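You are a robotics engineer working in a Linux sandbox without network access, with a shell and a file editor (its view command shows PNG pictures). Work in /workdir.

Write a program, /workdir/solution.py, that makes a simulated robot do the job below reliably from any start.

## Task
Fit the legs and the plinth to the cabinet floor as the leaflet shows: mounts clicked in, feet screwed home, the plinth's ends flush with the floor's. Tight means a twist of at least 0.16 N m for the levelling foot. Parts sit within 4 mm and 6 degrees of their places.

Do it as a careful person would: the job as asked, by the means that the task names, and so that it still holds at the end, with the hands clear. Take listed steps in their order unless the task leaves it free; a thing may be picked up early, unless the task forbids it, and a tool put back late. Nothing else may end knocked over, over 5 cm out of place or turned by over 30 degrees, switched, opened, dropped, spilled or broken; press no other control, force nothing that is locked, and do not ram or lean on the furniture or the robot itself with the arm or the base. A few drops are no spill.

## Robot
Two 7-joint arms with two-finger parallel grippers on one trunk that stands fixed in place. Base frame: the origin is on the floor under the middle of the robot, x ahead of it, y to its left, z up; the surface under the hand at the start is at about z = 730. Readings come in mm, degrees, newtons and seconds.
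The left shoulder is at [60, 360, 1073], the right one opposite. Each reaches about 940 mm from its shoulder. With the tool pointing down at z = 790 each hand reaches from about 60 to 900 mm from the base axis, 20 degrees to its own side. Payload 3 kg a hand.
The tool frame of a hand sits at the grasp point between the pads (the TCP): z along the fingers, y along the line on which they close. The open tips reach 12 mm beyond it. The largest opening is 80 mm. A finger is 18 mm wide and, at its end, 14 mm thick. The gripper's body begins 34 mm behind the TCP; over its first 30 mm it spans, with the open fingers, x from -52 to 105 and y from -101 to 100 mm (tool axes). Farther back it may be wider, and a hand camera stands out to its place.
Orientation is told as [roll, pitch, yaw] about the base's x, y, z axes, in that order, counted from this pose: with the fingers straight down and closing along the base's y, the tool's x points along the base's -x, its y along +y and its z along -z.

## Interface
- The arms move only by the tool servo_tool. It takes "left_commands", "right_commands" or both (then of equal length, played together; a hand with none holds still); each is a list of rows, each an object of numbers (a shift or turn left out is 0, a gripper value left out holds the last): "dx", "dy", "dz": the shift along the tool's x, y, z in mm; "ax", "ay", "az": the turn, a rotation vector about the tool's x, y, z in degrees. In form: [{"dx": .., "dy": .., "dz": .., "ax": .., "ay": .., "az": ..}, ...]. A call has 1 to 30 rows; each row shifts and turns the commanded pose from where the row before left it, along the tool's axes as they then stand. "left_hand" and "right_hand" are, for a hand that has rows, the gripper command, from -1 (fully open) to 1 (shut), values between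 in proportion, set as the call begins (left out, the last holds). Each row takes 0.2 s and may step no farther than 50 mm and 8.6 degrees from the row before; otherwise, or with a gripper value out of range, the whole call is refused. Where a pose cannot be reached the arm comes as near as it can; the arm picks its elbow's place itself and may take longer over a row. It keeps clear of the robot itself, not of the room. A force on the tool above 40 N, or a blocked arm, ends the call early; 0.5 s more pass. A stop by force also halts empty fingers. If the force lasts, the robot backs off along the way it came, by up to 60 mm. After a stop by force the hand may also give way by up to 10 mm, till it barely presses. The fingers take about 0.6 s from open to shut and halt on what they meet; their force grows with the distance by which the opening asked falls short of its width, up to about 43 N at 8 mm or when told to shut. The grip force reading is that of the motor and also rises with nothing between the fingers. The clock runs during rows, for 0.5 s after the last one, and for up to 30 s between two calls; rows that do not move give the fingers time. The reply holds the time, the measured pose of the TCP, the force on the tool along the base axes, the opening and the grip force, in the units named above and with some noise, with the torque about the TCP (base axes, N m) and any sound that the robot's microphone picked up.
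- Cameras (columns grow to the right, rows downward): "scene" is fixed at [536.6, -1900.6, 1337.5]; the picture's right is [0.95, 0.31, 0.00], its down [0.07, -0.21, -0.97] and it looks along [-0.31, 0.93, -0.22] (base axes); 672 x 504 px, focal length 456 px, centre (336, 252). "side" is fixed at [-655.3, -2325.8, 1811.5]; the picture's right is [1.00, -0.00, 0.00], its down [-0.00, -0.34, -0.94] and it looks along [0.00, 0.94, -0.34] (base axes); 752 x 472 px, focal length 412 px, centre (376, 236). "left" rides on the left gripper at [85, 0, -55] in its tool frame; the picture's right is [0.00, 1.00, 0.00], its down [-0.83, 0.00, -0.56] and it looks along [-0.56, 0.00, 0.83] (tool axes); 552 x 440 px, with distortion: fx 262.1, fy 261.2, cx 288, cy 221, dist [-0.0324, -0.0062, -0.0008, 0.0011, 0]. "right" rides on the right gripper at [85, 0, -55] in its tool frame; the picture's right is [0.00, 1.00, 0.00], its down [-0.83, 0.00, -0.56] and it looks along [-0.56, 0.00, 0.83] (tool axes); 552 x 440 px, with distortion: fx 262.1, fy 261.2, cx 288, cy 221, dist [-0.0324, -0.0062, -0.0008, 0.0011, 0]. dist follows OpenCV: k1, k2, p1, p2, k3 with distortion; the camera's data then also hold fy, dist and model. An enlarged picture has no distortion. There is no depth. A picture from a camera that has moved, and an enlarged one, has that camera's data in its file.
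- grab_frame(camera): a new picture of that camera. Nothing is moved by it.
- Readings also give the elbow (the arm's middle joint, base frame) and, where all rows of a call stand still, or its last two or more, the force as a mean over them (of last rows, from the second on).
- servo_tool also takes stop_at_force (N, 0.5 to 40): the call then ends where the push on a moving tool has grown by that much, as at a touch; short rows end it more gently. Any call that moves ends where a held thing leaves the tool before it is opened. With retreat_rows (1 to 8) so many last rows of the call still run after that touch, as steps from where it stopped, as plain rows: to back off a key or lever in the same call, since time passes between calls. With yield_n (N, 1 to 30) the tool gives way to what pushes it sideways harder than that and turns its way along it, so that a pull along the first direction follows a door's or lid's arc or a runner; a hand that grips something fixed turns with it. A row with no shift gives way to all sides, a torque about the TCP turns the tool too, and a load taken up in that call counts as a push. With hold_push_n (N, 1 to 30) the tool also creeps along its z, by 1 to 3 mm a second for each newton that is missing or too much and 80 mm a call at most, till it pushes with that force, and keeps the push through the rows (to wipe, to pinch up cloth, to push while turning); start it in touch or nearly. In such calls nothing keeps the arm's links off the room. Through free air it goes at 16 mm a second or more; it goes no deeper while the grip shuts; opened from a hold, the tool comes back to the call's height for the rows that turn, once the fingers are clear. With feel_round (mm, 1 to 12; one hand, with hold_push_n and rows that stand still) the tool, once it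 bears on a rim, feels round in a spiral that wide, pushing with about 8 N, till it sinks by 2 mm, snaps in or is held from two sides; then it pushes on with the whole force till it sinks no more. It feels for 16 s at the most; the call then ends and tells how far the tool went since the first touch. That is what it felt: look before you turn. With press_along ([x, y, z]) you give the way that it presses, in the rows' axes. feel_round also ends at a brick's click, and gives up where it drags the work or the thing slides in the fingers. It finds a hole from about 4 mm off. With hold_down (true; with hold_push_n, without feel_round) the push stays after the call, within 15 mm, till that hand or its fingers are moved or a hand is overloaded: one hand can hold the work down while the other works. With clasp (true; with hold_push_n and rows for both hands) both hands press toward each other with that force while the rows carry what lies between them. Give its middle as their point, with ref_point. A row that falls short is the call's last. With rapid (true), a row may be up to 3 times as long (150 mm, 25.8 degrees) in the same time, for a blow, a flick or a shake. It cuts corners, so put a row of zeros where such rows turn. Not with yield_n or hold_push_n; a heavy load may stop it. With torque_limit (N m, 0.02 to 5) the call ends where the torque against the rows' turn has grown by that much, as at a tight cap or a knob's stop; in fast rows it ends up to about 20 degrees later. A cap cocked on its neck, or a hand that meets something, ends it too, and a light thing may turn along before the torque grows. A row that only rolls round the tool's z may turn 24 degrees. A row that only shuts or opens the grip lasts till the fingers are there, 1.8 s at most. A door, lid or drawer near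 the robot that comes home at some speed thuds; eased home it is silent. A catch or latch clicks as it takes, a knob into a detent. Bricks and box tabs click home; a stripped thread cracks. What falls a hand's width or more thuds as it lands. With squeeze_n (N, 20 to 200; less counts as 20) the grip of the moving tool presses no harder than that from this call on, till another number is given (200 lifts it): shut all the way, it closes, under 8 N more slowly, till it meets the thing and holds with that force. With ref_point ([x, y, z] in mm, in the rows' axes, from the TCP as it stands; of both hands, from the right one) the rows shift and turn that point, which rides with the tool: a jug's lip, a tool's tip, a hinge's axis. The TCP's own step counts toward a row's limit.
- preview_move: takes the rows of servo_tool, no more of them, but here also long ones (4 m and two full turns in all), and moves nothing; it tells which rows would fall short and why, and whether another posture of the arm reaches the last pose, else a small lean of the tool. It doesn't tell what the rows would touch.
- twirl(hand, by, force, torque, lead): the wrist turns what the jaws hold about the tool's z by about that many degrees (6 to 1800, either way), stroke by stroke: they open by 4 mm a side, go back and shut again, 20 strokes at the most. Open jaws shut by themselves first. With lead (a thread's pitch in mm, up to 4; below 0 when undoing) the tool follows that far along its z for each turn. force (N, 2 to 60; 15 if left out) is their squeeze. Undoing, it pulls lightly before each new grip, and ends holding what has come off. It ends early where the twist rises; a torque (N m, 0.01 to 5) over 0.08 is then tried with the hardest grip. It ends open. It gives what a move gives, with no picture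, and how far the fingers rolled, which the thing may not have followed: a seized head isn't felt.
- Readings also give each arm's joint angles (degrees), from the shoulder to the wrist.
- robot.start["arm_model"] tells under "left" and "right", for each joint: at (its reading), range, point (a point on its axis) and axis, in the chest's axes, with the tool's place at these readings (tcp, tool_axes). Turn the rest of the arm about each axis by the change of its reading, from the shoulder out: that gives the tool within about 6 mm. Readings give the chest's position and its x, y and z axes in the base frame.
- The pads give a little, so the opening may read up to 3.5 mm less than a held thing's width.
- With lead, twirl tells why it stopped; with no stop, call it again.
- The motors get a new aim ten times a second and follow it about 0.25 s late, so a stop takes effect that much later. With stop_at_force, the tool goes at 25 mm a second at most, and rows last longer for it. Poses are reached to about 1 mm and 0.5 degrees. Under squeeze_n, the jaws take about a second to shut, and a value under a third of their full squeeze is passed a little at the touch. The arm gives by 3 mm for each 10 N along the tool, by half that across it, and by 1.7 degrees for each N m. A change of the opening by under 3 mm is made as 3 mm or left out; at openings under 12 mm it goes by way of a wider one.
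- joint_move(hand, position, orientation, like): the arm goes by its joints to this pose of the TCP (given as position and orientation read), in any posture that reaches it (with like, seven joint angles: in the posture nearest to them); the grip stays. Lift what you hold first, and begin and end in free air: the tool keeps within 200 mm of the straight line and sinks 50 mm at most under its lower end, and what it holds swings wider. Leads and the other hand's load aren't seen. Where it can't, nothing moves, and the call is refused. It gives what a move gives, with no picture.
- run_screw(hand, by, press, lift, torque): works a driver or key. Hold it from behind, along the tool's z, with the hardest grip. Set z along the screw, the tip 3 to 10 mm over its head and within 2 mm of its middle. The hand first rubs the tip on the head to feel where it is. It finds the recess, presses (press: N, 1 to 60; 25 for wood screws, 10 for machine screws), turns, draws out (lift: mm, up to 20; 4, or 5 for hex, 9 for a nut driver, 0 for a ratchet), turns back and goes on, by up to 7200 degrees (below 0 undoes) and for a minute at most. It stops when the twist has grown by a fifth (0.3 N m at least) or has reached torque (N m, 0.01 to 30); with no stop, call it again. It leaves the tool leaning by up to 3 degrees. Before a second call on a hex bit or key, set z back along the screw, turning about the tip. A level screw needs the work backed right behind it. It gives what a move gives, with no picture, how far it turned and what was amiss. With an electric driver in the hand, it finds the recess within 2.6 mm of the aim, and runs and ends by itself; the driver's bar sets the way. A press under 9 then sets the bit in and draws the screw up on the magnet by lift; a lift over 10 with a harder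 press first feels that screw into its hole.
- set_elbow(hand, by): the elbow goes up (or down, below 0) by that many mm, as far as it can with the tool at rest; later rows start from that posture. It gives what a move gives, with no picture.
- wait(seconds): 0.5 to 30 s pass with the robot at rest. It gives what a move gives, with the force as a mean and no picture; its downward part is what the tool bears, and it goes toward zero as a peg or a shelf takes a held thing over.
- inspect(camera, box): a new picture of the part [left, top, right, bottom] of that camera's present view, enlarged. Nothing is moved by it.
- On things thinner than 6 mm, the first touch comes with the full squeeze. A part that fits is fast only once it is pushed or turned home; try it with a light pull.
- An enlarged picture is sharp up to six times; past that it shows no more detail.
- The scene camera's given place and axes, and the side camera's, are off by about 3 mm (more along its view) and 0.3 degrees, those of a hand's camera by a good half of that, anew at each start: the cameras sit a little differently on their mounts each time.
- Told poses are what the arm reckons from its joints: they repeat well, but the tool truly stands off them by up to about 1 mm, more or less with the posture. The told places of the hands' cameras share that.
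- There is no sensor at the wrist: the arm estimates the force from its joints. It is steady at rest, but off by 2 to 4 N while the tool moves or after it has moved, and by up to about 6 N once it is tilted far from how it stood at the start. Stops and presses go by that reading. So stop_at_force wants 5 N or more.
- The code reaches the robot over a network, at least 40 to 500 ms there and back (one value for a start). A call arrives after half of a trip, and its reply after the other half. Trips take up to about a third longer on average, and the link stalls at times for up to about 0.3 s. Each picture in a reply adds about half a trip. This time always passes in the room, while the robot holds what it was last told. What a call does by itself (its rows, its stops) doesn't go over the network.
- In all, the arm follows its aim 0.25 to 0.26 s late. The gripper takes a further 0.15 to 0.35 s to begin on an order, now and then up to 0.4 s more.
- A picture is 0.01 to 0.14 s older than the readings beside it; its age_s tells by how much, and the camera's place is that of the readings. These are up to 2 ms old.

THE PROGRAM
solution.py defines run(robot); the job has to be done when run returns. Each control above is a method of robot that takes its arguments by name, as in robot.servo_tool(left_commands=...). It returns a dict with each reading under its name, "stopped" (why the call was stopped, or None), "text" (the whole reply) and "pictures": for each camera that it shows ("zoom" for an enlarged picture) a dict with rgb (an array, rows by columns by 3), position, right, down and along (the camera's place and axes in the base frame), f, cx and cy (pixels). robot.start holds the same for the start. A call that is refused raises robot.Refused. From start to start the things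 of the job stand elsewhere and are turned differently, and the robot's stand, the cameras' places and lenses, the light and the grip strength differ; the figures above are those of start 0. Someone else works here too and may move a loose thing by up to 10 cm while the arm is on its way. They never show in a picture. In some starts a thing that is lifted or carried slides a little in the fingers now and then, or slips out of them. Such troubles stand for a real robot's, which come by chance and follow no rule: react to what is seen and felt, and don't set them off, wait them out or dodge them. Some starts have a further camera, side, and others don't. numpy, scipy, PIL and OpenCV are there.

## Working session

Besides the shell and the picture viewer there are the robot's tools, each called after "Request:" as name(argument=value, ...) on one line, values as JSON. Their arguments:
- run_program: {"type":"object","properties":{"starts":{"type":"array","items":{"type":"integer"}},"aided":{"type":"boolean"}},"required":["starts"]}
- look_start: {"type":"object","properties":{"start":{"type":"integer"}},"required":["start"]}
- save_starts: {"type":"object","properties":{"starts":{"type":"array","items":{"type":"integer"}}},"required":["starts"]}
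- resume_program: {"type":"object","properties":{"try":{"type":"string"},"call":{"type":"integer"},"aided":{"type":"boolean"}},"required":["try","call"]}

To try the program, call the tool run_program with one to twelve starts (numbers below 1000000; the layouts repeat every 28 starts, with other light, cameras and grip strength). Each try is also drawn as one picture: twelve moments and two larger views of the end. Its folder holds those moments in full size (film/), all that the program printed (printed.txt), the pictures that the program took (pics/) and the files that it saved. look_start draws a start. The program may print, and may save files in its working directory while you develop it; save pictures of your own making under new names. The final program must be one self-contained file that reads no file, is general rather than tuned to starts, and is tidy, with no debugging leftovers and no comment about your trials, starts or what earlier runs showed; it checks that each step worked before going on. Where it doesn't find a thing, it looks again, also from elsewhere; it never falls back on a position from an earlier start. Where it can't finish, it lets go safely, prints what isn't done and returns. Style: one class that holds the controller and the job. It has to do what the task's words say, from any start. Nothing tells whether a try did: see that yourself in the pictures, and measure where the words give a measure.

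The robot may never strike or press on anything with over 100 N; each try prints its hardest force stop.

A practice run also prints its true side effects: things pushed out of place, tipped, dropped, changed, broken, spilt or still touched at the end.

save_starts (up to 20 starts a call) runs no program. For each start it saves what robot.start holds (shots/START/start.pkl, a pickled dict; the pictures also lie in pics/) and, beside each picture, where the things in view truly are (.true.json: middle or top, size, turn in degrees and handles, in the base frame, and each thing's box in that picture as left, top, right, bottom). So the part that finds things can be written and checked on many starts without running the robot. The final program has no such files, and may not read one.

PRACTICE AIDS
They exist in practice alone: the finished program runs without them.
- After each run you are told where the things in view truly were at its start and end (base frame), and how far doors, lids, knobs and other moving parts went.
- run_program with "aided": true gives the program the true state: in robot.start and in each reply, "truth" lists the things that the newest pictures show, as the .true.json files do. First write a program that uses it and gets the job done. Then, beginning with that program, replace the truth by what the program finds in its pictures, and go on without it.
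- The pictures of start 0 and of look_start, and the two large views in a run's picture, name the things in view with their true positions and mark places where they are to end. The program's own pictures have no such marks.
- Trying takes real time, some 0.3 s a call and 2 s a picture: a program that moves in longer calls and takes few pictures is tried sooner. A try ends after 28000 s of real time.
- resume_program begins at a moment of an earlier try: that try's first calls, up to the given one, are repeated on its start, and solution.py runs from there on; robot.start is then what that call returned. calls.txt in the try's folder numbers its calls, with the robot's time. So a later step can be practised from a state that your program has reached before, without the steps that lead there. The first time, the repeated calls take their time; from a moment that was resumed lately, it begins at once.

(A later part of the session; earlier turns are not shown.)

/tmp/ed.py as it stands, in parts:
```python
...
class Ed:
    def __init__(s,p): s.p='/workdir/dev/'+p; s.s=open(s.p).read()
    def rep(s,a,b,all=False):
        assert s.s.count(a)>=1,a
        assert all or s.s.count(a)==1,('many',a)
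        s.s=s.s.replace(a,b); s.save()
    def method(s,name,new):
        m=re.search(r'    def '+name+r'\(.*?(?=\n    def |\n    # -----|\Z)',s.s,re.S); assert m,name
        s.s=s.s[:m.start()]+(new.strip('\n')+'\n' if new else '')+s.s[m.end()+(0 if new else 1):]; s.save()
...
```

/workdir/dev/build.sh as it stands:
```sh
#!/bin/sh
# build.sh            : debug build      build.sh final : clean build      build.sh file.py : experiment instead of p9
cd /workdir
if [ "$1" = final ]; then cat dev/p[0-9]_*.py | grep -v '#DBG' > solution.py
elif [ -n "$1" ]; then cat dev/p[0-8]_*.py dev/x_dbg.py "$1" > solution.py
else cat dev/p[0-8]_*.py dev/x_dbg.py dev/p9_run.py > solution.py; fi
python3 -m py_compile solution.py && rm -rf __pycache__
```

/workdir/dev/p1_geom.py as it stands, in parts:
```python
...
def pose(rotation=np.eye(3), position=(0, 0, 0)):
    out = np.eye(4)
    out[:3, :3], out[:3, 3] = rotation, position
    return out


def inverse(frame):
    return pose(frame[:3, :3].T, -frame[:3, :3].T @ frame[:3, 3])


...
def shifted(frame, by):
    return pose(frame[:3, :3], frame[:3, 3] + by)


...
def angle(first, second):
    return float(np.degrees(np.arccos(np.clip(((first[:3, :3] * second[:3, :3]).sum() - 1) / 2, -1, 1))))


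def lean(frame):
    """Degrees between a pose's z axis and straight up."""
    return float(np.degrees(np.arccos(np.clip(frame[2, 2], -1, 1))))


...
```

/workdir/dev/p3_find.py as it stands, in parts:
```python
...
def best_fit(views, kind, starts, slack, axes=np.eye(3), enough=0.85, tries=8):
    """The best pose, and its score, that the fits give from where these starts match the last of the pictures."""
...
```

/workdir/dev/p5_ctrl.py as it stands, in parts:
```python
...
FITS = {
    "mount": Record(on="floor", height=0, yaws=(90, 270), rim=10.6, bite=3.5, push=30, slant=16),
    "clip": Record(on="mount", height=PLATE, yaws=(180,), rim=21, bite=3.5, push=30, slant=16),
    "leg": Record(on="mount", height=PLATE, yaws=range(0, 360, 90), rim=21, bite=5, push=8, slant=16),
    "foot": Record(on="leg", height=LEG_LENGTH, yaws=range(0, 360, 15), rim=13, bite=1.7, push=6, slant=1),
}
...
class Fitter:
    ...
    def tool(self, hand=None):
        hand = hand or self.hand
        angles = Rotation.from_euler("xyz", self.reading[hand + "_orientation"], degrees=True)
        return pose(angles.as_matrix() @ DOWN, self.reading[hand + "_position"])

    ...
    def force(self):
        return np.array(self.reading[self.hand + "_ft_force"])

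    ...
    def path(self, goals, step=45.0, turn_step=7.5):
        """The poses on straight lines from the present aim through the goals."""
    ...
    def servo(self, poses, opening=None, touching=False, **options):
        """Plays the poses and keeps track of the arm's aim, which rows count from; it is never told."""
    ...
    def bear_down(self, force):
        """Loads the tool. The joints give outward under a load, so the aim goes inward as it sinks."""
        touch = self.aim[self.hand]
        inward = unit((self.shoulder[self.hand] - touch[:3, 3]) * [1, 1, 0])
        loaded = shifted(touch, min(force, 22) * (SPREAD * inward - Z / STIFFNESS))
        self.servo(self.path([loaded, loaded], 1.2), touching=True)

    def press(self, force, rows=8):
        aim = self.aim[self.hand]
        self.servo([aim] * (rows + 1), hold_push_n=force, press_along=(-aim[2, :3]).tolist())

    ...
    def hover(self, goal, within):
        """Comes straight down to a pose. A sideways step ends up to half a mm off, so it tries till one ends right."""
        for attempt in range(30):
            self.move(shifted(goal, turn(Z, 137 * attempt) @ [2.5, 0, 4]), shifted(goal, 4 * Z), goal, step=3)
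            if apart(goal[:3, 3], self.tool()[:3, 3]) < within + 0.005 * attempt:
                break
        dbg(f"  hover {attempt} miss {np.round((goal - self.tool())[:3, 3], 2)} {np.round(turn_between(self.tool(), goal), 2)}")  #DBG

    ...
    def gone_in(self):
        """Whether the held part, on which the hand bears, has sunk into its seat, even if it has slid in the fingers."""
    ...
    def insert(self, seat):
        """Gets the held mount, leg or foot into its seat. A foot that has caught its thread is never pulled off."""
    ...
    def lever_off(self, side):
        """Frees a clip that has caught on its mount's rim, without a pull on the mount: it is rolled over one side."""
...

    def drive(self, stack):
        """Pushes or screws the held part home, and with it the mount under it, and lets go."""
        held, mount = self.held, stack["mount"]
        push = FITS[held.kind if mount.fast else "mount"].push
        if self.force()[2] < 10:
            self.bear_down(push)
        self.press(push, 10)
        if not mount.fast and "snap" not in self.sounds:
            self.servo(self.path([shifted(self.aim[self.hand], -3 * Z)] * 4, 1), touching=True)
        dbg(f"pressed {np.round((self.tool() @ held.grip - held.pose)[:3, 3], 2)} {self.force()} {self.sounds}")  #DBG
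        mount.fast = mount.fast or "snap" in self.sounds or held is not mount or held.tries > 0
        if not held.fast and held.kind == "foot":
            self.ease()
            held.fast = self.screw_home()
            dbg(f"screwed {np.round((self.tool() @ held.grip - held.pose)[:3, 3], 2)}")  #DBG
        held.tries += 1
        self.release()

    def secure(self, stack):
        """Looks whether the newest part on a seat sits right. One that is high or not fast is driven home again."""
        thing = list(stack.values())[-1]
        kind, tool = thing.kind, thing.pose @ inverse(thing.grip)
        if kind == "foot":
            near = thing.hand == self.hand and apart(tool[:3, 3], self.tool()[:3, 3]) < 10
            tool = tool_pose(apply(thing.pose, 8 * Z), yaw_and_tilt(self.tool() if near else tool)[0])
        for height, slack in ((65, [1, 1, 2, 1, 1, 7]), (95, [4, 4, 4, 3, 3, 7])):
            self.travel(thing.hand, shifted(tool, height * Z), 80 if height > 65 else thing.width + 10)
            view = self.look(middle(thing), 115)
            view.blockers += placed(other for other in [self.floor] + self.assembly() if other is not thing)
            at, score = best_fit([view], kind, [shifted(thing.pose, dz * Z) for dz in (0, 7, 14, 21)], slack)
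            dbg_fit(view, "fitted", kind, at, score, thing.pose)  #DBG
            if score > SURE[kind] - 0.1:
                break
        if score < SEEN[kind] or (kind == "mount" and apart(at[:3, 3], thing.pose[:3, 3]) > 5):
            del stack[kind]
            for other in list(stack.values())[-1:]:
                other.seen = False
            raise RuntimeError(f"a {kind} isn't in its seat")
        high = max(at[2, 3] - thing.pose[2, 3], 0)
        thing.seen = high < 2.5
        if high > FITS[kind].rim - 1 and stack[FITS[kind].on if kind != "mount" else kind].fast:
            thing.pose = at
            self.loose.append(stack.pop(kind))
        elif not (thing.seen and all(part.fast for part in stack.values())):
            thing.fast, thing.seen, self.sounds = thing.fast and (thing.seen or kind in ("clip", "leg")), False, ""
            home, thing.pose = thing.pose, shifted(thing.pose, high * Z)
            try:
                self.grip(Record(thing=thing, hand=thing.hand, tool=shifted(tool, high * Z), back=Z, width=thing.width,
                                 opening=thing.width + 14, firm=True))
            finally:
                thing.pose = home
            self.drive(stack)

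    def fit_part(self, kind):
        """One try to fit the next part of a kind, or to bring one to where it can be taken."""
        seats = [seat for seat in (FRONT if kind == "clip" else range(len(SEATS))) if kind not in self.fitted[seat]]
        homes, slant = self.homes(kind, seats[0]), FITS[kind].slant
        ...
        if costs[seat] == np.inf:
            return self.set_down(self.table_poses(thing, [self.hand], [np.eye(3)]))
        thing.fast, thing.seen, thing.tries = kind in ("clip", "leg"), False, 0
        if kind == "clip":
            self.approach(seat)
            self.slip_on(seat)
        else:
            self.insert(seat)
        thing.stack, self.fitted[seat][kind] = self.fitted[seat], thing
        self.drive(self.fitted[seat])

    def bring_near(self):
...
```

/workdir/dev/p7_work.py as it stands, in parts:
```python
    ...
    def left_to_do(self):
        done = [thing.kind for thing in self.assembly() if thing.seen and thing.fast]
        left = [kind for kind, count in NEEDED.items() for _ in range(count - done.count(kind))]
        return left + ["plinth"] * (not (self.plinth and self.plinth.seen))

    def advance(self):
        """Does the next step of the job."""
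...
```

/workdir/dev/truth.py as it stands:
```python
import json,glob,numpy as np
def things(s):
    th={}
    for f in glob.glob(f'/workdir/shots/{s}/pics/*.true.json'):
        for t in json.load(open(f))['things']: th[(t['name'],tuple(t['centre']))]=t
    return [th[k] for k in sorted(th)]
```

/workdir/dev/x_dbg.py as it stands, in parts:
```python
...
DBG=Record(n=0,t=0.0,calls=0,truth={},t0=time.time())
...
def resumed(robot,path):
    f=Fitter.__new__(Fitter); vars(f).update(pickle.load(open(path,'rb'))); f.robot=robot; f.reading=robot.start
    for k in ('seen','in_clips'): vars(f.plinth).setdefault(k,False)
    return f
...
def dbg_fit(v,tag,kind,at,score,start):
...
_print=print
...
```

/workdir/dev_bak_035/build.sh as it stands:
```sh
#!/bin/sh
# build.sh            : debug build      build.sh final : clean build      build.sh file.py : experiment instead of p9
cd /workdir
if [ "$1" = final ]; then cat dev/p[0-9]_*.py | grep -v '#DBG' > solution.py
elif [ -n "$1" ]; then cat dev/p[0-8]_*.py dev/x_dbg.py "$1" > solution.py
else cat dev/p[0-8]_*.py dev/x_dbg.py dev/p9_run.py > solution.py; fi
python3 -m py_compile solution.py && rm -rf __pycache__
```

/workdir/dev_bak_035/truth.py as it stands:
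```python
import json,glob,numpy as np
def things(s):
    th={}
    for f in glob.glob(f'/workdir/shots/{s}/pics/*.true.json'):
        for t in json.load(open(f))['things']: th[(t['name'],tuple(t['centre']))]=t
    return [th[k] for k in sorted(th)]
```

```bash
cd /workdir; cat dev/p6_plinth.py dev/p7_work.py dev/p9_run.py; cat dev/x_dbg.py; cat dev/e15.py; cat dev/e_drop.py
```

```text
    # ------------------------------------------------------------ the plinth

    def plinth_homes(self):
        centre = np.mean([self.fitted[seat]["mount"].pose[:3, 3] for seat in FRONT], 0)
        return [pose(self.floor.pose[:3, :3], centre) @ pose(turn(Z, yaw), (-CHANNEL, 0, PLATE + 3.1)) for yaw in (0, 180)]

    def see_plinth(self, expected):
        """The plinth's pose at the clips, by how it stands to one of them in the idle hand's pictures from the front."""
        viewer, room = OTHER[self.hand], self.room()
        along = max(SEATS[seat][1] * SIDE[viewer] for seat in FRONT) * SIDE[viewer]
        clip = self.plinth_homes()[0] @ pose(turn(Z, 180), (CHANNEL, along, -3.1))
        target = np.r_[clip[0, 3] - CHANNEL, clip[1, 3] + 20 * SIDE[viewer], (clip[2, 3] + expected[2, 3]) / 2 + 35]
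        options = [(bearing / 15 + slope / 30 + away / 200, viewpoint(target, away, slope, -bearing * SIDE[viewer]))
                   for slope, bearing, away in product((35, 45, 55, 65), (22, 32, 45), (330, 400))]
        pivot = pose(position=69 * Z)
        starts = [expected @ pivot @ pose(turn(X, swing)) @ inverse(pivot) for swing in (0, 1.5, -1.5, 3, -3, 5, -5, 8, -8, 12, -12)]
        for _ in range(4):
            tool = min(options, key=lambda option: option[0] + self.strain(viewer, option[1])
                       + 3 * self.crowding(room, viewer, option[1], 80))[1]
            if not self.post_idle_hand(tool):
                continue
            wide, close = self.look(hand=viewer), self.look(target, 170, viewer)
            hands = close.blockers
            wide.blockers = close.blockers = hands + placed(self.fitted[seat]["clip"] for seat in FRONT)
            at, score = best_fit([wide, close], "plinth", starts, [5, 0.2, 0.1, 0.02, 6, 6], enough=SURE["plinth"])
            for view in (wide, close): dbg_fit(view, "plinth", "plinth", at, score, expected)  #DBG
            close.blockers = hands + [(SHAPES["plinth"], at)] + placed(thing for thing in self.assembly() if thing.kind != "clip")
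            seen, sure = best_fit([close], "clip", [clip], [0.02] * 4 + [3, 3])
            dbg_fit(close, "plinth", "clip", seen, sure, clip)  #DBG
            if score > SEEN["plinth"] and sure > SEEN["clip"]:
                return shifted(at, (clip - seen)[:3, 3])
            self.setbacks.append(tool)
        raise RuntimeError("the plinth wasn't seen at its clips")

    def plinth_misses(self, at):
        """How far the plinth stands out along the floor, and how far its higher end lies above the channel's bottom."""
        ends = apply(inverse(self.plinth_homes()[0]) @ at, [[0, -150, 0], [0, 150, 0]])
        dbg(f"plinth misses {np.round(ends - [[0, y, 0] for y in np.sign(ends[:, 1]) * 150], 1).tolist()}")  #DBG
        return ends[:, 1].mean(), ends[:, 2].max()

    def take_plinth(self):
        """Looks at the plinth from just above it and lifts it out of its stand, or out of the clips."""
        plinth, homes = self.plinth, self.plinth_homes()
        room = self.room([plinth])
        plan = self.plan(plinth, homes, 46, room=room)
        if plan:
            dbg_plan(plan)  #DBG
            self.travel(plan.hand, shifted(plan.tool, 65 * plan.back), 80)
            view = self.look()
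            starts = [plinth.pose @ pose(turn(Z, yaw)) for yaw in (0, 1, -1)]
            at, score = best_fit([view], "plinth", starts, [0.05, 0.05, 1, 4, 4, 0.5])
            dbg_fit(view, "stand", "plinth", at, score, plinth.pose)  #DBG
            if score < SEEN["plinth"]:
                self.setbacks.append(plan.tool)
                raise RuntimeError("the plinth isn't where it was")
            plinth.pose, self.stand = at, self.stand if plinth.in_clips else at
            plan = self.plan(plinth, homes, 46, like=plan.tool, room=room)
        if not plan:
            return self.make_way([thing for thing in self.loose if apart(middle(thing), middle(plinth)) < 250])
        if not plinth.in_clips:
            plinth.taken = plan.tool
        self.take(plan)

    def see_held_plinth(self):
        """Updates the held plinth's pose in the hand; True if it is as expected."""
        plinth, grip = self.held, self.held.grip
        seen = inverse(self.tool()) @ self.see_plinth(self.tool() @ grip)
        swing = turn_between(grip, seen)[1]
        plinth.grip = pose(turn(Y, swing) @ grip[:3, :3], [seen[0, 3], grip[1, 3], seen[2, 3]])
        dbg(f"plinth in hand {np.round((seen - grip)[:3, 3], 1)} {np.round(turn_between(grip, seen), 1)}")  #DBG
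        return distance(grip, plinth.grip) < 3 and abs(swing) < 1

    def set_plinth(self):
        """Leans the held plinth against the clips' tall backs, which lines it up with their channels, and pushes it down."""
        plinth, back = self.held, self.floor.pose[:3, 0]
        home = self.bring(self.plinth_homes(), 58)
        for attempt in range(4):
            for _ in range(3):
                steady = self.see_held_plinth()
                goal = home @ inverse(plinth.grip)
                self.move(shifted(goal, 45 * Z - 5 * back), step=10)
                if steady:
                    break
            self.move(shifted(goal, 23 * Z - 5 * back), step=4)
            for height in (23, 8):
                self.servo(self.path([shifted(goal, height * Z + (4 + attempt) * back)], 1.5), touching=True)
                dbg(f"plinth {height} {np.round((self.tool() - goal)[:3, 3], 1)} {np.round(turn_between(goal, self.tool()), 1)} {self.force()}")  #DBG
            self.ease()
            self.press(18, 14)
            dbg(f"plinth pressed {np.round((self.tool() - goal)[:3, 3], 1)} {np.round(turn_between(goal, self.tool()), 1)} {self.force()}")  #DBG
            self.ease()
            self.check_grip()
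            self.see_held_plinth()
            along, high = self.plinth_misses(self.tool() @ plinth.grip)
            if abs(along) < 1.9 and high < 3:
                plinth.pose, plinth.in_clips = shifted(home, along * self.floor.pose[:3, 1]), True
                return self.release()
            self.move(shifted(goal, 45 * Z), step=4)
        raise RuntimeError("the plinth didn't go into its clips")

    def fit_plinth(self):
        """One try to fit the plinth, and a look whether it sits right with the hand off it."""
        plinth = self.plinth
        if plinth.in_clips:
            plinth.pose = self.see_plinth(plinth.pose)
            along, high = self.plinth_misses(plinth.pose)
            plinth.seen = abs(along) < 2.8 and high < 3.3
        if not plinth.seen:
            self.take_plinth()
            if self.held:
                self.set_plinth()
    # ------------------------------------------------------------ the whole job

    def count(self, kind):
        return sum(kind in stack for stack in self.fitted)

    def left_to_do(self):
        done = [thing.kind for thing in self.assembly() if thing.seen and thing.fast]
        left = [kind for kind, count in NEEDED.items() for _ in range(count - done.count(kind))]
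        return left + ["plinth"] * (not (self.plinth and self.plinth.seen))

    def advance(self):
        """Does the next step of the job."""
        if self.upset:
            self.recover()
            self.survey()
            self.upset = False
        doubtful = [stack for stack in self.fitted if not all(thing.seen and thing.fast for thing in stack.values())]
        kind = self.left_to_do()[0]
        if doubtful:
            self.secure(doubtful[0])
        elif kind == "plinth":
            self.fit_plinth()
        elif kind != "leg" or self.count("leg") or not self.bring_near():
            self.fit_part(kind)

    def work(self):
        """Advances till the job is done or no longer gets on; after a setback the table is surveyed again."""
        for hand in reversed(HANDS):
            self.hand = hand
            self.move(shifted(self.tool(), (PARKED[hand][2, 3] - self.tool()[2, 3]) * Z), PARKED[hand], opening=80)
        self.carry_on()

    def carry_on(self):
        least, idle = np.inf, 0
        while self.left_to_do() and idle < 22:
            idle = 0 if len(self.left_to_do()) < least else idle + 1
            least = min(least, len(self.left_to_do()))
            dbg_state(self)  #DBG
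            try:
                self.advance()
            except (RuntimeError, self.robot.Refused) as trouble:
                print(f"Setback: {trouble}.")
                self.upset = True
        try:
            self.recover()
            self.travel(self.hand, PARKED[self.hand], 80)
        except (RuntimeError, self.robot.Refused) as trouble:
            print(f"The hand couldn't be parked: {trouble}.")
        print("Not done: " + ", ".join(self.left_to_do()) if self.left_to_do() else "Done.")


def run(robot):
    Fitter(robot).work()

import pickle,time
DBG=Record(n=0,t=0.0,calls=0,truth={},t0=time.time())
def dbg(m): open('log.txt','a').write(f"[{DBG.t:5.0f}s] {m}\n")
def dbg0(m): print(f"[{DBG.t:5.0f}s] {m}",flush=True)
def ps(T): return f"{np.round(T[:3,3],1).tolist()} yaw {heading(T[:3,0]):.1f} lean {lean(T):.1f}"
def dbg_reply(s,name,a):
    r=s.reading; DBG.t=r['time']; h=s.hand
    line=f"  {name} {h} {r[h+'_position']} F{r[h+'_ft_force']} gap {r[h+'_finger_gap']} {r.get('heard') or ''} {r['stopped'] or ''}"
    with open('moves.txt','a') as o: o.write(f"{DBG.t:7.1f} {line} {r[h+'_orientation']} {[k for k in a if 'commands' not in k]}\n")
    if r.get('heard') or name=='twirl' or (r['stopped'] and 'stop_at_force' not in a): dbg(line[:200])
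def dbg_state(s):
    d={k:v for k,v in vars(s).items() if k not in('robot','reading')}
    pickle.dump(d,open(f"state_{s.reading['time']:06.1f}.pkl",'wb'))
def resumed(robot,path):
    f=Fitter.__new__(Fitter); vars(f).update(pickle.load(open(path,'rb'))); f.robot=robot; f.reading=robot.start
    for k in ('seen','in_clips'): vars(f.plinth).setdefault(k,False)
    return f
def dbg_things(s):
    dbg('floor '+ps(s.floor.pose)+' plinth '+ps(s.plinth.pose))
    dbg(' '.join(f"{t.kind}({middle(t)[0]:.0f},{middle(t)[1]:.0f},{middle(t)[2]:.0f}{',l%d'%lean(t.pose) if lean(t.pose)>5 else ''};{t.score:.2f})" for t in sorted(s.loose,key=lambda t:t.kind)))
def dbg_plan(p):
    y,t=yaw_and_tilt(p.tool); dbg(f"pick {p.thing.kind} {np.round(middle(p.thing)).tolist()} lean {lean(p.thing.pose):.0f} {p.hand} yaw {y:.0f} tilt {np.linalg.norm(t):.0f} z {p.tool[2,3]:.1f} cost {p.cost:.1f} real {time.time()-DBG.t0:.0f}")
def dbg_fit(v,tag,kind,at,score,start):
    DBG.n+=1
    tr=''
    if tag in('study','examine','examine-all') and DBG.truth:
        c=apply(at,SHAPES[kind].middle); t=min(DBG.truth,key=lambda t:np.linalg.norm(np.array(t['centre'])-c))
        tr=f" at {np.round(c).tolist()} l{lean(at):.0f} true {t['name'][-5:]} {np.round(np.array(t['centre'])-c).tolist()} l{t.get('tilt')}" if tag=='study' or lean(at)>5 else ''
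    im=(((v.rgb/255.)**0.6*255)).astype(np.uint8)[:,:,::-1].copy()
    f=match_edges(v,SHAPES[kind],at,1.0)
    if f:
        for p,m,c in zip(project(v,f.points),f.miss,f.clarity):
            col=(0,255,0) if abs(m)<max(0.3,f.grain) and c>0.4 else (0,0,255) if c>0.4 else (255,128,0)
            cv2.circle(im,(int(p[0]*16),int(p[1]*16)),16,col,-1,cv2.LINE_AA,4)
    cv2.putText(im,f"{tag[:20]} {kind} {score:.2f}",(4,34),0,0.6,(0,255,255),2)
    cv2.imwrite(f"f{DBG.n:03d}.jpg",im)
    w=Record(**vars(v)); w.blurred={}; w.rgb=cv2.imencode('.png',v.rgb)[1]
    w.blockers=[(Record(solids=[Record(corners=q.corners,normals=q.normals,offsets=q.offsets) for q in b.solids]),T) for b,T in v.blockers]
    pickle.dump((w,tag,kind,at,score,start),open(f"f{DBG.n:03d}.pkl",'wb'))
    dbg(f"  f{DBG.n:03d} {tag} {kind} {score:.2f} d{np.round(apply(at,SHAPES[kind].middle)-apply(start,SHAPES[kind].middle),1).tolist()} r{np.round(turn_between(start,at),1).tolist()}{tr}")
_print=print
def print(*a):
    dbg(' '.join(map(str,a))); (_print(f"[{DBG.t:.0f}]",*a) if 'Setback' not in a[0] else 0)
def dbg_stray(s,views,things):
    pickle.dump([[(v.pose,v.lens,np.int8(v.news*100),cv2.imencode('.jpg',v.rgb)[1]) for v in views],things],open(f"stray_{DBG.t:06.1f}.pkl",'wb'))

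_make_view=make_view
class Spy:
    def __init__(s,r): s.r=r
    def __getattr__(s,n):
        f=getattr(s.r,n)
        if n not in('inspect','grab_frame'): return f
        def g(**k):
            o=f(**k); t=o.get('truth')
            if isinstance(t,dict): t=t.get('things')
            DBG.truth=[x for x in (t or []) if isinstance(x,dict) and 'centre' in x] or DBG.truth
            return o
        return g

class T(Fitter):
    def line_up(self, seat):
        w = super().line_up(seat)
        _print('way', np.round(w, 2).tolist(), 'tool', self.reading[self.hand + '_position'], self.force().tolist())
        return w
    def slip_on(self, seat):
        clip = self.held
        for trial in range(6):
            centres = []
            for _ in range(8):
                way = self.line_up(seat)
                if way[2] > -1.5: _print('STILL CAUGHT'); return
                centres.append((self.tool() @ clip.grip)[:3, 3] + way - 21 * Z)
                clip.pose = pose(clip.pose[:3, :3], np.mean(centres, 0)); on_rim = shifted(clip.pose @ inverse(clip.grip), 21 * Z)
                if np.abs(way[:2]).max() < 0.2: break
                self.hover(shifted(on_rim, 4 * Z), 0.2)
            dz = on_rim[2, 3] - self.tool()[2, 3]
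            if trial % 2:
                self.servo(self.path([shifted(self.aim[self.hand], (dz + 1) * Z)], 1.2), touching=True); self.line_up(seat)
                self.servo(self.path([shifted(self.aim[self.hand], -2.5 * Z)], 0.3), touching=True)
            else:
                self.servo(self.path([shifted(self.aim[self.hand], (dz - 1.5) * Z)], 1.2), touching=True)
            _print('touch', 'slow' if trial % 2 else 'fast'); way = self.line_up(seat)
            self.lever_off(np.copysign(1, way @ self.floor.pose[:3, 1])); _print('lever', self.sounds)
        raise RuntimeError('end')

def run(robot):
    f = resumed(robot, '/workdir/runs/035_start11/state_0358.9.pkl'); f.__class__ = T
    try: f.fit_part("clip")
    except RuntimeError as e: _print(e)

class Dropper(Fitter):
    """practice only: lets parts go at random moments of a carry"""
    P = 0.3
    def take(self, plan):
        self.drop_in = None
        super().take(plan)
        if not hasattr(self, 'rng'):
            self.rng = np.random.default_rng(int(self.robot.start['pictures']['left']['rgb'].sum()) % 100000)
        if plan.thing.kind != 'plinth' and self.rng.random() < self.P and getattr(self, 'drops', 0) < 5:
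            self.drop_in = self.rng.uniform(0.2, 7)
    def servo(self, poses, opening=None, touching=False, **o):
        if self.held and self.held.hand == self.hand and getattr(self, 'drop_in', None) is not None and not touching and not o and self.held.stack is None:
            n = len(poses) - 1
            if n * 0.2 > self.drop_in:
                k = min(int(self.drop_in / 0.2), n - 1); self.drop_in = None; self.drops = getattr(self, 'drops', 0) + 1
                if k: super().servo(poses[:k + 1])
                super().servo(poses[k:k + 5], 80); super().servo([self.aim[self.hand]] * 4, 80)
                dbg(f"DROP {self.held.kind} at {np.round(poses[k][:3, 3])}"); self.held = None
                raise RuntimeError("dropped")
            self.drop_in -= n * 0.2 + 0.5
        return super().servo(poses, opening, touching, **o)

def run(robot):
    Dropper(Spy(robot)).work()
```

```bash
cd /workdir; cp -r dev dev_bak_041; cat > /tmp/ed1.py <<'EOF'
import sys; sys.path.insert(0,'/workdir/dev')
from ed import Ed
e=Ed('p5_ctrl.py')
e.method('slip_on','''    def slip_on(self, seat):
        """Gets the held clip onto its mount. It catches wherever it first touches, so it is centred by sight before."""
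        clip, fit, centres, misses = self.held, FITS["clip"], [], 0
        for _ in range(30):
            way = self.line_up(seat)
            off, self.sounds = np.abs(way[:2]).max(), ""
            if way[2] > -0.6:
                clip.stack = self.fitted[seat]
                if off < 0.32 + 0.03 * misses or way[2] > fit.bite:
                    self.bear_down(fit.push)
                    self.press(fit.push + 2 * min(misses, 2), 12)
                    if self.gone_in():
                        return
                self.lever_off(np.copysign(1, way @ self.floor.pose[:3, 1]))
                centres, misses = [], misses + 1
                continue
            centres.append((self.tool() @ clip.grip)[:3, 3] + way - fit.rim * Z)
            clip.pose, clip.stack = pose(clip.pose[:3, :3], np.mean(centres, 0)), None
            on_rim = shifted(clip.pose @ inverse(clip.grip), fit.rim * Z)
            if way[2] < -2.2 or off > 0.13 + 0.02 * len(centres) or angle(on_rim, self.tool()) > 1:
                self.hover(shifted(on_rim, 1.4 * Z), 0.2)
            else:
                self.servo(self.path([shifted(self.aim[self.hand], (way[2] - 1.5) * Z)], 0.3), touching=True)
            clip.stack = self.fitted[seat]
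        raise RuntimeError("the clip found no way onto its mount")
''')
e.rep('''    def secure(self, stack):
        """Looks whether the newest part on a seat sits right. One that is high or not fast is driven home again."""
        thing = list(stack.values())[-1]
''','''    def secure(self, seat):
        """Looks whether the newest part on a seat sits right. One that is high or not fast is driven home again."""
        stack = self.fitted[seat]
        thing = list(stack.values())[-1]
''')
e.rep('''        if high > FITS[kind].rim - 1 and stack[FITS[kind].on if kind != "mount" else kind].fast:
''','''        if high > FITS[kind].rim - 1 and kind != "clip" and stack.get(FITS[kind].on, thing).fast:
''')
e.rep('''                thing.pose = home
            self.drive(stack)
''','''                thing.pose = home
            if kind == "clip" and high > FITS[kind].rim - FITS[kind].bite:
                del stack[kind]
                self.slip_on(seat)
            self.drive(seat)
''')
e.rep('''    def drive(self, stack):
        """Pushes or screws the held part home, and with it the mount under it, and lets go."""
        held, mount = self.held, stack["mount"]
''','''    def drive(self, seat):
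        """Pushes or screws the held part home, and with it the mount under it, and lets go."""
        held, stack = self.held, self.fitted[seat]
        held.stack, stack[held.kind] = stack, held
        mount = stack["mount"]
''')
e.rep('''        thing.stack, self.fitted[seat][kind] = self.fitted[seat], thing
        self.drive(self.fitted[seat])
''','''        self.drive(seat)
''')
e.rep('''at, score = best_fit([view], kind, [shifted(thing.pose, dz * Z) for dz in (0, 7, 14, 21)], slack)
            dbg_fit(view, "fitted", kind, at, score, thing.pose)  #DBG''','''at, score = best_fit([view], kind, [shifted(thing.pose, dz * Z) for dz in (0, 7, 14, 21)], slack)
            dbg_fit(view, "fitted", kind, at, score, thing.pose)  #DBG''')
e=Ed('p7_work.py')
e.rep('''doubtful = [stack for stack in self.fitted if not all(thing.seen and thing.fast for thing in stack.values())]''',
'''doubtful = [seat for seat, stack in enumerate(self.fitted) if not all(part.seen and part.fast for part in stack.values())]''')
EOF
python3 /tmp/ed1.py; cat dev/ed.py; sed -i 's/k = min(int(self.drop_in \/ 0.2), n - 1)/k = max(min(int(self.drop_in \/ 0.2), n - 1), 0)/' dev/e_drop.py
cat > dev/e16.py <<'EOF'

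class T(Fitter):
    jam = 2
    def line_up(self, seat):
        w = super().line_up(seat)
        _print('way', np.round(w, 2).tolist(), 'tool', self.reading[self.hand + '_position'], self.force().tolist(), 'lean %.1f' % lean(self.tool() @ self.held.grip), self.sounds)
        return w
    def slip_on(self, seat):
        clip = self.held
        while self.jam:
            self.jam -= 1
            for _ in range(1):
                way = self.line_up(seat)
                clip.pose = pose(clip.pose[:3, :3], (self.tool() @ clip.grip)[:3, 3] + way - 21 * Z); on_rim = shifted(clip.pose @ inverse(clip.grip), 21 * Z)
                self.hover(shifted(on_rim, 1.4 * Z + (0.9 * X if self.jam else 0.9 * Y)), 0.2)
            self.servo(self.path([shifted(self.aim[self.hand], -3 * Z)], 0.3), touching=True); _print('touch'); way = self.line_up(seat)
            self.bear_down(30); self.press(34, 14); _print('pressed', self.force(), self.gone_in()); self.line_up(seat)
            self.lever_off(np.copysign(1, way @ self.floor.pose[:3, 1])); _print('lever', self.sounds)
        _print('REAL')
        super().slip_on(seat)

def run(robot):
    f = resumed(robot, '/workdir/runs/035_start11/state_0358.9.pkl'); f.__class__ = T
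    try:
        f.fit_part("clip"); f.advance(); _print(f.left_to_do())
    except RuntimeError as e: _print(e)
EOF
dev/build.sh dev/e16.py
```

```text
import re
class Ed:
    def __init__(s,p): s.p='/workdir/dev/'+p; s.s=open(s.p).read()
    def rep(s,a,b,all=False):
        assert s.s.count(a)>=1,a
        assert all or s.s.count(a)==1,('many',a)
        s.s=s.s.replace(a,b); s.save()
    def method(s,name,new):
        m=re.search(r'    def '+name+r'\(.*?(?=\n    def |\n    # -----|\Z)',s.s,re.S); assert m,name
        s.s=s.s[:m.start()]+(new.strip('\n')+'\n' if new else '')+s.s[m.end()+(0 if new else 1):]; s.save()
    def func(s,name,new):
        m=re.search(r'^def '+name+r'\(.*?(?=\n\n\n|\Z)',s.s,re.S|re.M); assert m,name
        s.s=s.s[:m.start()]+new.strip('\n')+s.s[m.end():]; s.save()
    def save(s): open(s.p,'w').write(s.s)
```

Request:
resume_program(try="035_start11", call=203, aided=true)

```text
start 11: the program crashed; ended at 406 s after 28 calls; force stops 0; side effects: lg clip2 is still touched; picture: runs/042_start11/film.png
truly, at the start (base frame, mm): cabinet leg middle [782.0, -443.0, 769.0], turned -28.0 degrees; cabinet leg middle [369.0, -227.0, 769.0], turned 16.0 degrees; cabinet leg middle [432.0, -121.0, 769.0], turned -119.0 degrees; cabinet leg middle [889.0, -284.0, 769.0], turned -149.0 degrees; plinth clip middle [495.0, 366.0, 747.0], turned 61.0 degrees; plinth clip middle [446.0, 252.0, 747.0], turned 59.0 degrees; plinth board middle [714.0, 23.0, 778.0], turned -90.0 degrees; leg mount middle [607.0, 444.0, 747.0], turned 109.0 degrees; levelling foot middle [393.0, 40.0, 744.0], turned 52.0 degrees; leg mount middle [536.0, 241.0, 747.0], turned -152.0 degrees; levelling foot middle [551.0, -423.0,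 744.0], turned 94.0 degrees; leg mount middle [729.0, 328.0, 754.0], turned -90.0 degrees; levelling foot middle [694.0, -393.0, 744.0], turned 168.0 degrees; leg mount middle [310.0, 227.0, 747.0], turned 116.0 degrees; levelling foot middle [870.0, -39.0, 744.0], turned -117.0 degrees; leg board middle [611.0, -275.0, 740.0], turned -90.0 degrees
truly, at the end (base frame, mm): cabinet leg middle [782.0, -443.0, 769.0], turned -28.0 degrees; cabinet leg middle [369.0, -227.0, 769.0], turned 16.0 degrees; cabinet leg middle [432.0, -121.0, 769.0], turned -119.0 degrees; cabinet leg middle [889.0, -284.0, 769.0], turned -149.0 degrees; plinth clip middle [533.0, -112.0, 776.0], turned -90.0 degrees; plinth clip middle [535.0, 113.0, 797.0], turned -91.0 degrees; plinth board middle [714.0, 23.0, 778.0], turned -90.0 degrees; leg mount middle [546.0, 112.0, 763.0], turned 90.0 degrees; levelling foot middle [393.0, 40.0, 744.0], turned 52.0 degrees; leg mount middle [641.0, -112.0, 763.0], turned 90.0 degrees; levelling foot middle [551.0, -423.0, 744.0], turned 94.0 degrees; leg mount middle [641.0, 112.0, 763.0], turned -90.0 degrees; levelling foot middle [694.0, -393.0, 744.0], turned 168.0 degrees; leg mount middle [546.0, -112.0, 763.0], turned -90.0 degrees; levelling foot middle [870.0, -39.0, 744.0], turned -117.0 degrees; cabinet floor middle [586.0, 0.0, 747.0], turned -90.0 degrees
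way [1.36, -0.43, -3.44] tool [545.6, 112.8, 798.7] [-0.4, 0.6, 0.0] lean 0.2 
touch
way [-1.1, -0.34, -0.04] tool [547.9, 112.5, 795.3] [-1.5, 0.8, 2.4] lean 0.1 
Traceback (most recent call last):
  File "solution.py", line 2027, in run
    f.fit_part("clip"); f.advance(); _print(f.left_to_do())
    ~~~~~~~~~~^^^^^^^^
  File "solution.py", line 1768, in fit_part
    self.slip_on(seat)
    ~~~~~~~~~~~~^^^^^^
  File "solution.py", line 2019, in slip_on
    self.bear_down(30); self.press(34, 14); _print('pressed', self.force(), self.gone_in()); self.line_up(seat)
                        ~~~~~~~~~~^^^^^^^^
  File "solution.py", line 961, in press
    self.servo([aim] * (rows + 1), hold_push_n=force, press_along=(-aim[2, :3]).tolist())
    ~~~~~~~~~~^^^^^^^^^^^^^^^^^^^^^^^^^^^^^^^^^^^^^^^^^^^^^^^^^^^^^^^^^^^^^^^^^^^^^^^^^^^
  File "solution.py", line 915, in servo
    stopped = self.command("servo_tool", **self.rows(poses), **options)
  File "solution.py", line 858, in command
    self.reading = getattr(self.robot, name)(**arguments)
                   ~~~~~~~~~~~~~~~~~~~~~~~~~^^^^^^^^^^^^^
Refused: 34 is not a number from 1 to 30
```

```bash
cd /workdir; cat > /tmp/ed1.py <<'EOF'
import sys; sys.path.insert(0,'/workdir/dev')
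from ed import Ed
e=Ed('p5_ctrl.py')
e.rep('''                    self.press(fit.push + 2 * min(misses, 2), 12)
''','''                    self.press(fit.push, 12, 1.5)
''')
e.method('press','''    def press(self, force, rows=8, beyond=0.0):
        """Pushes straight down with a force; aiming some mm beyond that gives more than can be asked for."""
        aim = self.aim[self.hand]
        self.servo([aim] * (rows + 1), hold_push_n=force, press_along=(-aim[2, :3]).tolist())
        if beyond:
            self.servo(self.path([shifted(self.aim[self.hand], -beyond * Z)] * 4, 1), touching=True)
''')
e.rep('''            self.servo(self.path([shifted(self.aim[self.hand], -3 * Z)] * 4, 1), touching=True)
''','''            self.press(push, 2, 3)
''')
EOF
python3 /tmp/ed1.py; sed -i 's/self.press(34, 14)/self.press(30, 12, 1.5)/' dev/e16.py; dev/build.sh dev/e16.py
```

```text
(no output)
```

Request:
resume_program(try="035_start11", call=203, aided=true)

```text
start 11: the program ran to its end; ended at 485 s after 78 calls; force stops 0; side effects: none; picture: runs/043_start11/film.png
truly, at the start (base frame, mm): cabinet leg middle [782.0, -443.0, 769.0], turned -28.0 degrees; cabinet leg middle [369.0, -227.0, 769.0], turned 16.0 degrees; cabinet leg middle [432.0, -121.0, 769.0], turned -119.0 degrees; cabinet leg middle [889.0, -284.0, 769.0], turned -149.0 degrees; plinth clip middle [495.0, 366.0, 747.0], turned 61.0 degrees; plinth clip middle [446.0, 252.0, 747.0], turned 59.0 degrees; plinth board middle [714.0, 23.0, 778.0], turned -90.0 degrees; leg mount middle [607.0, 444.0, 747.0], turned 109.0 degrees; levelling foot middle [393.0, 40.0, 744.0], turned 52.0 degrees; leg mount middle [536.0, 241.0, 747.0], turned -152.0 degrees; levelling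 foot middle [551.0, -423.0, 744.0], turned 94.0 degrees; leg mount middle [729.0, 328.0, 754.0], turned -90.0 degrees; levelling foot middle [694.0, -393.0, 744.0], turned 168.0 degrees; leg mount middle [310.0, 227.0, 747.0], turned 116.0 degrees; levelling foot middle [870.0, -39.0, 744.0], turned -117.0 degrees; leg board middle [611.0, -275.0, 740.0], turned -90.0 degrees
truly, at the end (base frame, mm): cabinet leg middle [782.0, -443.0, 769.0], turned -28.0 degrees; cabinet leg middle [369.0, -227.0, 769.0], turned 16.0 degrees; cabinet leg middle [432.0, -121.0, 769.0], turned -119.0 degrees; cabinet leg middle [889.0, -284.0, 769.0], turned -149.0 degrees; plinth clip middle [532.0, -112.0, 776.0], turned -90.0 degrees; plinth clip middle [532.0, 112.0, 776.0], turned -90.0 degrees; plinth board middle [714.0, 23.0, 778.0], turned -90.0 degrees; leg mount middle [546.0, 112.0, 763.0], turned 90.0 degrees; levelling foot middle [393.0, 40.0, 744.0], turned 52.0 degrees; leg mount middle [641.0, -112.0, 763.0], turned 90.0 degrees; levelling foot middle [551.0, -423.0, 744.0], turned 94.0 degrees; leg mount middle [641.0, 112.0, 763.0], turned -90.0 degrees; levelling foot middle [694.0, -393.0, 744.0], turned 168.0 degrees; leg mount middle [546.0, -112.0, 763.0], turned -90.0 degrees; levelling foot middle [870.0, -39.0, 744.0], turned -117.0 degrees; cabinet floor middle [586.0, 0.0, 747.0], turned -90.0 degrees
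way [1.11, -0.42, -3.54] tool [545.8, 112.5, 799.2] [0.8, 0.5, 0.4] lean 0.3 
touch
way [-1.19, 0.23, -0.05] tool [548.0, 111.9, 795.9] [-0.9, -0.1, 4.0] lean 0.1 
pressed [ 0.   0.5 29.7] False
way [-1.26, 0.18, 2.09] tool [549.8, 112.0, 792.0] [-3.1, 0.1, 6.4] lean 7.9 
lever 
way [-1.78, -0.52, -2.77] tool [550.1, 112.5, 796.8] [-0.8, -0.6, -0.8] lean 8.1 
touch
way [0.39, -0.53, 0.01] tool [546.1, 112.4, 794.1] [-0.4, 0.2, 1.6] lean 0.2 
pressed [-8.1  2.9 34.8] True
way [-0.03, 0.11, 21.02] tool [545.5, 112.0, 772.8] [-7.2, 2.4, 34.1] lean 0.4 
lever 
REAL
way [0.06, -0.16, 18.32] tool [545.3, 111.7, 777.2] [-0.4, 0.8, -3.2] lean 0.7 
['leg', 'leg', 'leg', 'leg', 'foot', 'foot', 'foot', 'foot', 'plinth']
```

```bash
cd /workdir; cat dev/all.py; ls runs | tail -60 | tr '\n' ' '; for d in runs/03[2-5]_*; do echo -n "$d "; grep -m1 -A1 "floor \[" $d/log.txt | tail -1 | grep -o '[a-z]*([^)]*;0\.[01][0-9])' | tr '\n' ' '; echo; done
```

```text
import glob,json,pickle,time,sys
DEBUG=0
exec(compile("".join(open(f).read() for f in sorted(glob.glob("/workdir/dev/p[0-8]_*.py"))),"src","exec"))
sys.path.insert(0,'/workdir/dev')
from truth import things as true_things
KIND={'leg mount':'mount','plinth clip':'clip','cabinet leg':'leg','levelling foot':'foot','plinth board':'plinth'}
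def true_parts(s):
    out=[]
    for t in true_things(s%28):
        k=KIND.get(t['name'])
        if k:
            R=turn(Z,t['yaw']-90*(k=='clip')+90*(k=='plinth')); c=np.array(t['centre'])
            out.append(Record(kind=k,centre=c,tilt=t['tilt'],pose=pose(R,c-R@SHAPES[k].middle),yaw=t['yaw']))
    return out
def load_view(f):
    d=json.load(open(f[:-4]+'.json')); d['rgb']=cv2.imread(f)[:,:,::-1].copy(); return make_view(d)
def survey_views(run,skip=0):
    fs=sorted(f for f in glob.glob(f'/workdir/runs/{run}/pics/*.png') if ('left' in f or 'right' in f) and '/000_' not in f)[skip:skip+8]
    out=[]
    for f in fs:
        v=load_view(f); v.hand='left' if 'left' in f else 'right'
        v.blockers=[(box_body(np.vstack([finger_boxes(80),PALM_BOXES[:1]])),v.pose@inverse(CAMERA))]
        out.append(v)
    return out
def ps(T): return f"{np.round(T[:3,3],1)} yaw {heading(T[:3,0]):.1f} lean {lean(T):.1f}"
def sheet(ims,cols,out,sc=1):
    H=max(i.shape[0] for i in ims);W=max(i.shape[1] for i in ims); rows=(len(ims)+cols-1)//cols
    o=np.zeros((H*rows,W*cols,3),np.uint8)
    for k,i in enumerate(ims): o[k//cols*H:k//cols*H+i.shape[0],k%cols*W:k%cols*W+i.shape[1]]=i
    if sc!=1: o=cv2.resize(o,None,fx=sc,fy=sc,interpolation=cv2.INTER_AREA)
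    cv2.imwrite(out,o)
def loadf(f):
    w,tag,kind,at,score,start=pickle.load(open(f,'rb')); w.rgb=cv2.imdecode(w.rgb,1); return w,tag,kind,at,score,start

def loadstate(run,t):
    fs=glob.glob(f'/workdir/runs/{run}/state_*.pkl'); p=min(fs,key=lambda f:abs(float(f.split('_')[-1][:-4])-t))
    f=Fitter.__new__(Fitter); vars(f).update(pickle.load(open(p,'rb'))); return f
def dbg(*a): pass
dbg_plan=dbg_fit=dbg_state=dbg_things=dbg_stray=dbg
def pic_view(f):
    v=load_view(f); v.hand='left' if 'left' in f else 'right'
    v.blockers=[(box_body(np.vstack([finger_boxes(80),PALM_BOXES[:1]])),v.pose@inverse(CAMERA))]
    return v
def last_survey(run,t):
    """the 8 wide views taken last before time t"""
    calls=[l.split() for l in open(f'/workdir/runs/{run}/calls.txt')]
    n=sum(1 for c in calls if len(c)>3 and c[3].startswith('grab_frame') and float(c[1])<=t)
    fs=sorted((f for f in glob.glob(f'/workdir/runs/{run}/pics/*.png') if ('left' in f or 'right' in f) and '/000_' not in f),key=lambda f:int(f.split('/')[-1].split('_')[0]))
    return [pic_view(f) for f in fs[n-8:n]]
def crops(views,p,n=2,half=70,sc=3):
    out=[]
    for v in sorted(views,key=lambda v:apart(v.pose[:3,3],p))[:n]:
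        c=project(v,np.array(p,float))[0].astype(int)
        im=cv2.copyMakeBorder(((v.rgb[:,:,::-1]/255.)**0.6*255).astype(np.uint8),200,200,200,200,cv2.BORDER_CONSTANT)[c[1]+200-half:c[1]+200+half,c[0]+200-half:c[0]+200+half]
        out.append(cv2.resize(im,None,fx=sc,fy=sc,interpolation=cv2.INTER_CUBIC))
    return out
016_start25 017_start20 018_start0 018_start1 018_start20 018_start25 019_start0 020_start0 021_start0 022_start0 023_start0 024_start0 025_start0 026_start0 027_start20 028_start20 029_start0 030_start0 031_start25 032_start0 032_start1 032_start12 032_start14 032_start15 032_start19 032_start2 032_start21 032_start25 032_start3 032_start5 032_start9 033_start15 034_start0 034_start10 034_start12 034_start14 034_start2 034_start3 034_start4 034_start6 034_start7 034_start8 035_start11 035_start12 035_start13 035_start14 035_start16 035_start17 035_start22 035_start23 035_start26 035_start8 036_start11 037_start11 038_start11 039_start11 040_start11 041_start11 042_start11 043_start11 runs/032_start0 
runs/032_start1 mount(685,100,748,l27;0.19) 
runs/032_start12 
runs/032_start14 
runs/032_start15 
runs/032_start19 
runs/032_start2 
runs/032_start21 
runs/032_start25 foot(612,-507,746,l37;0.19) leg(603,-569,771;0.19) 
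runs/032_start3 
runs/032_start5 mount(591,644,748,l179;0.19) 
runs/032_start9 
runs/033_start15 
runs/034_start0 
runs/034_start10 
runs/034_start12 
runs/034_start14 
runs/034_start2 
runs/034_start3 
runs/034_start4 
runs/034_start6 leg(596,-453,768;0.18) 
runs/034_start7 
runs/034_start8 mount(371,294,747;0.17) 
runs/035_start11 mount(312,228,748;0.19) 
runs/035_start12 
runs/035_start13 
runs/035_start14 
runs/035_start16 
runs/035_start17 
runs/035_start22 
runs/035_start23 
runs/035_start26 leg(617,-132,769;0.18) 
runs/035_start8 mount(371,294,747;0.18) mount(714,236,749;0.11) grep: runs/033_start15/log.txt: No such file or directory
```

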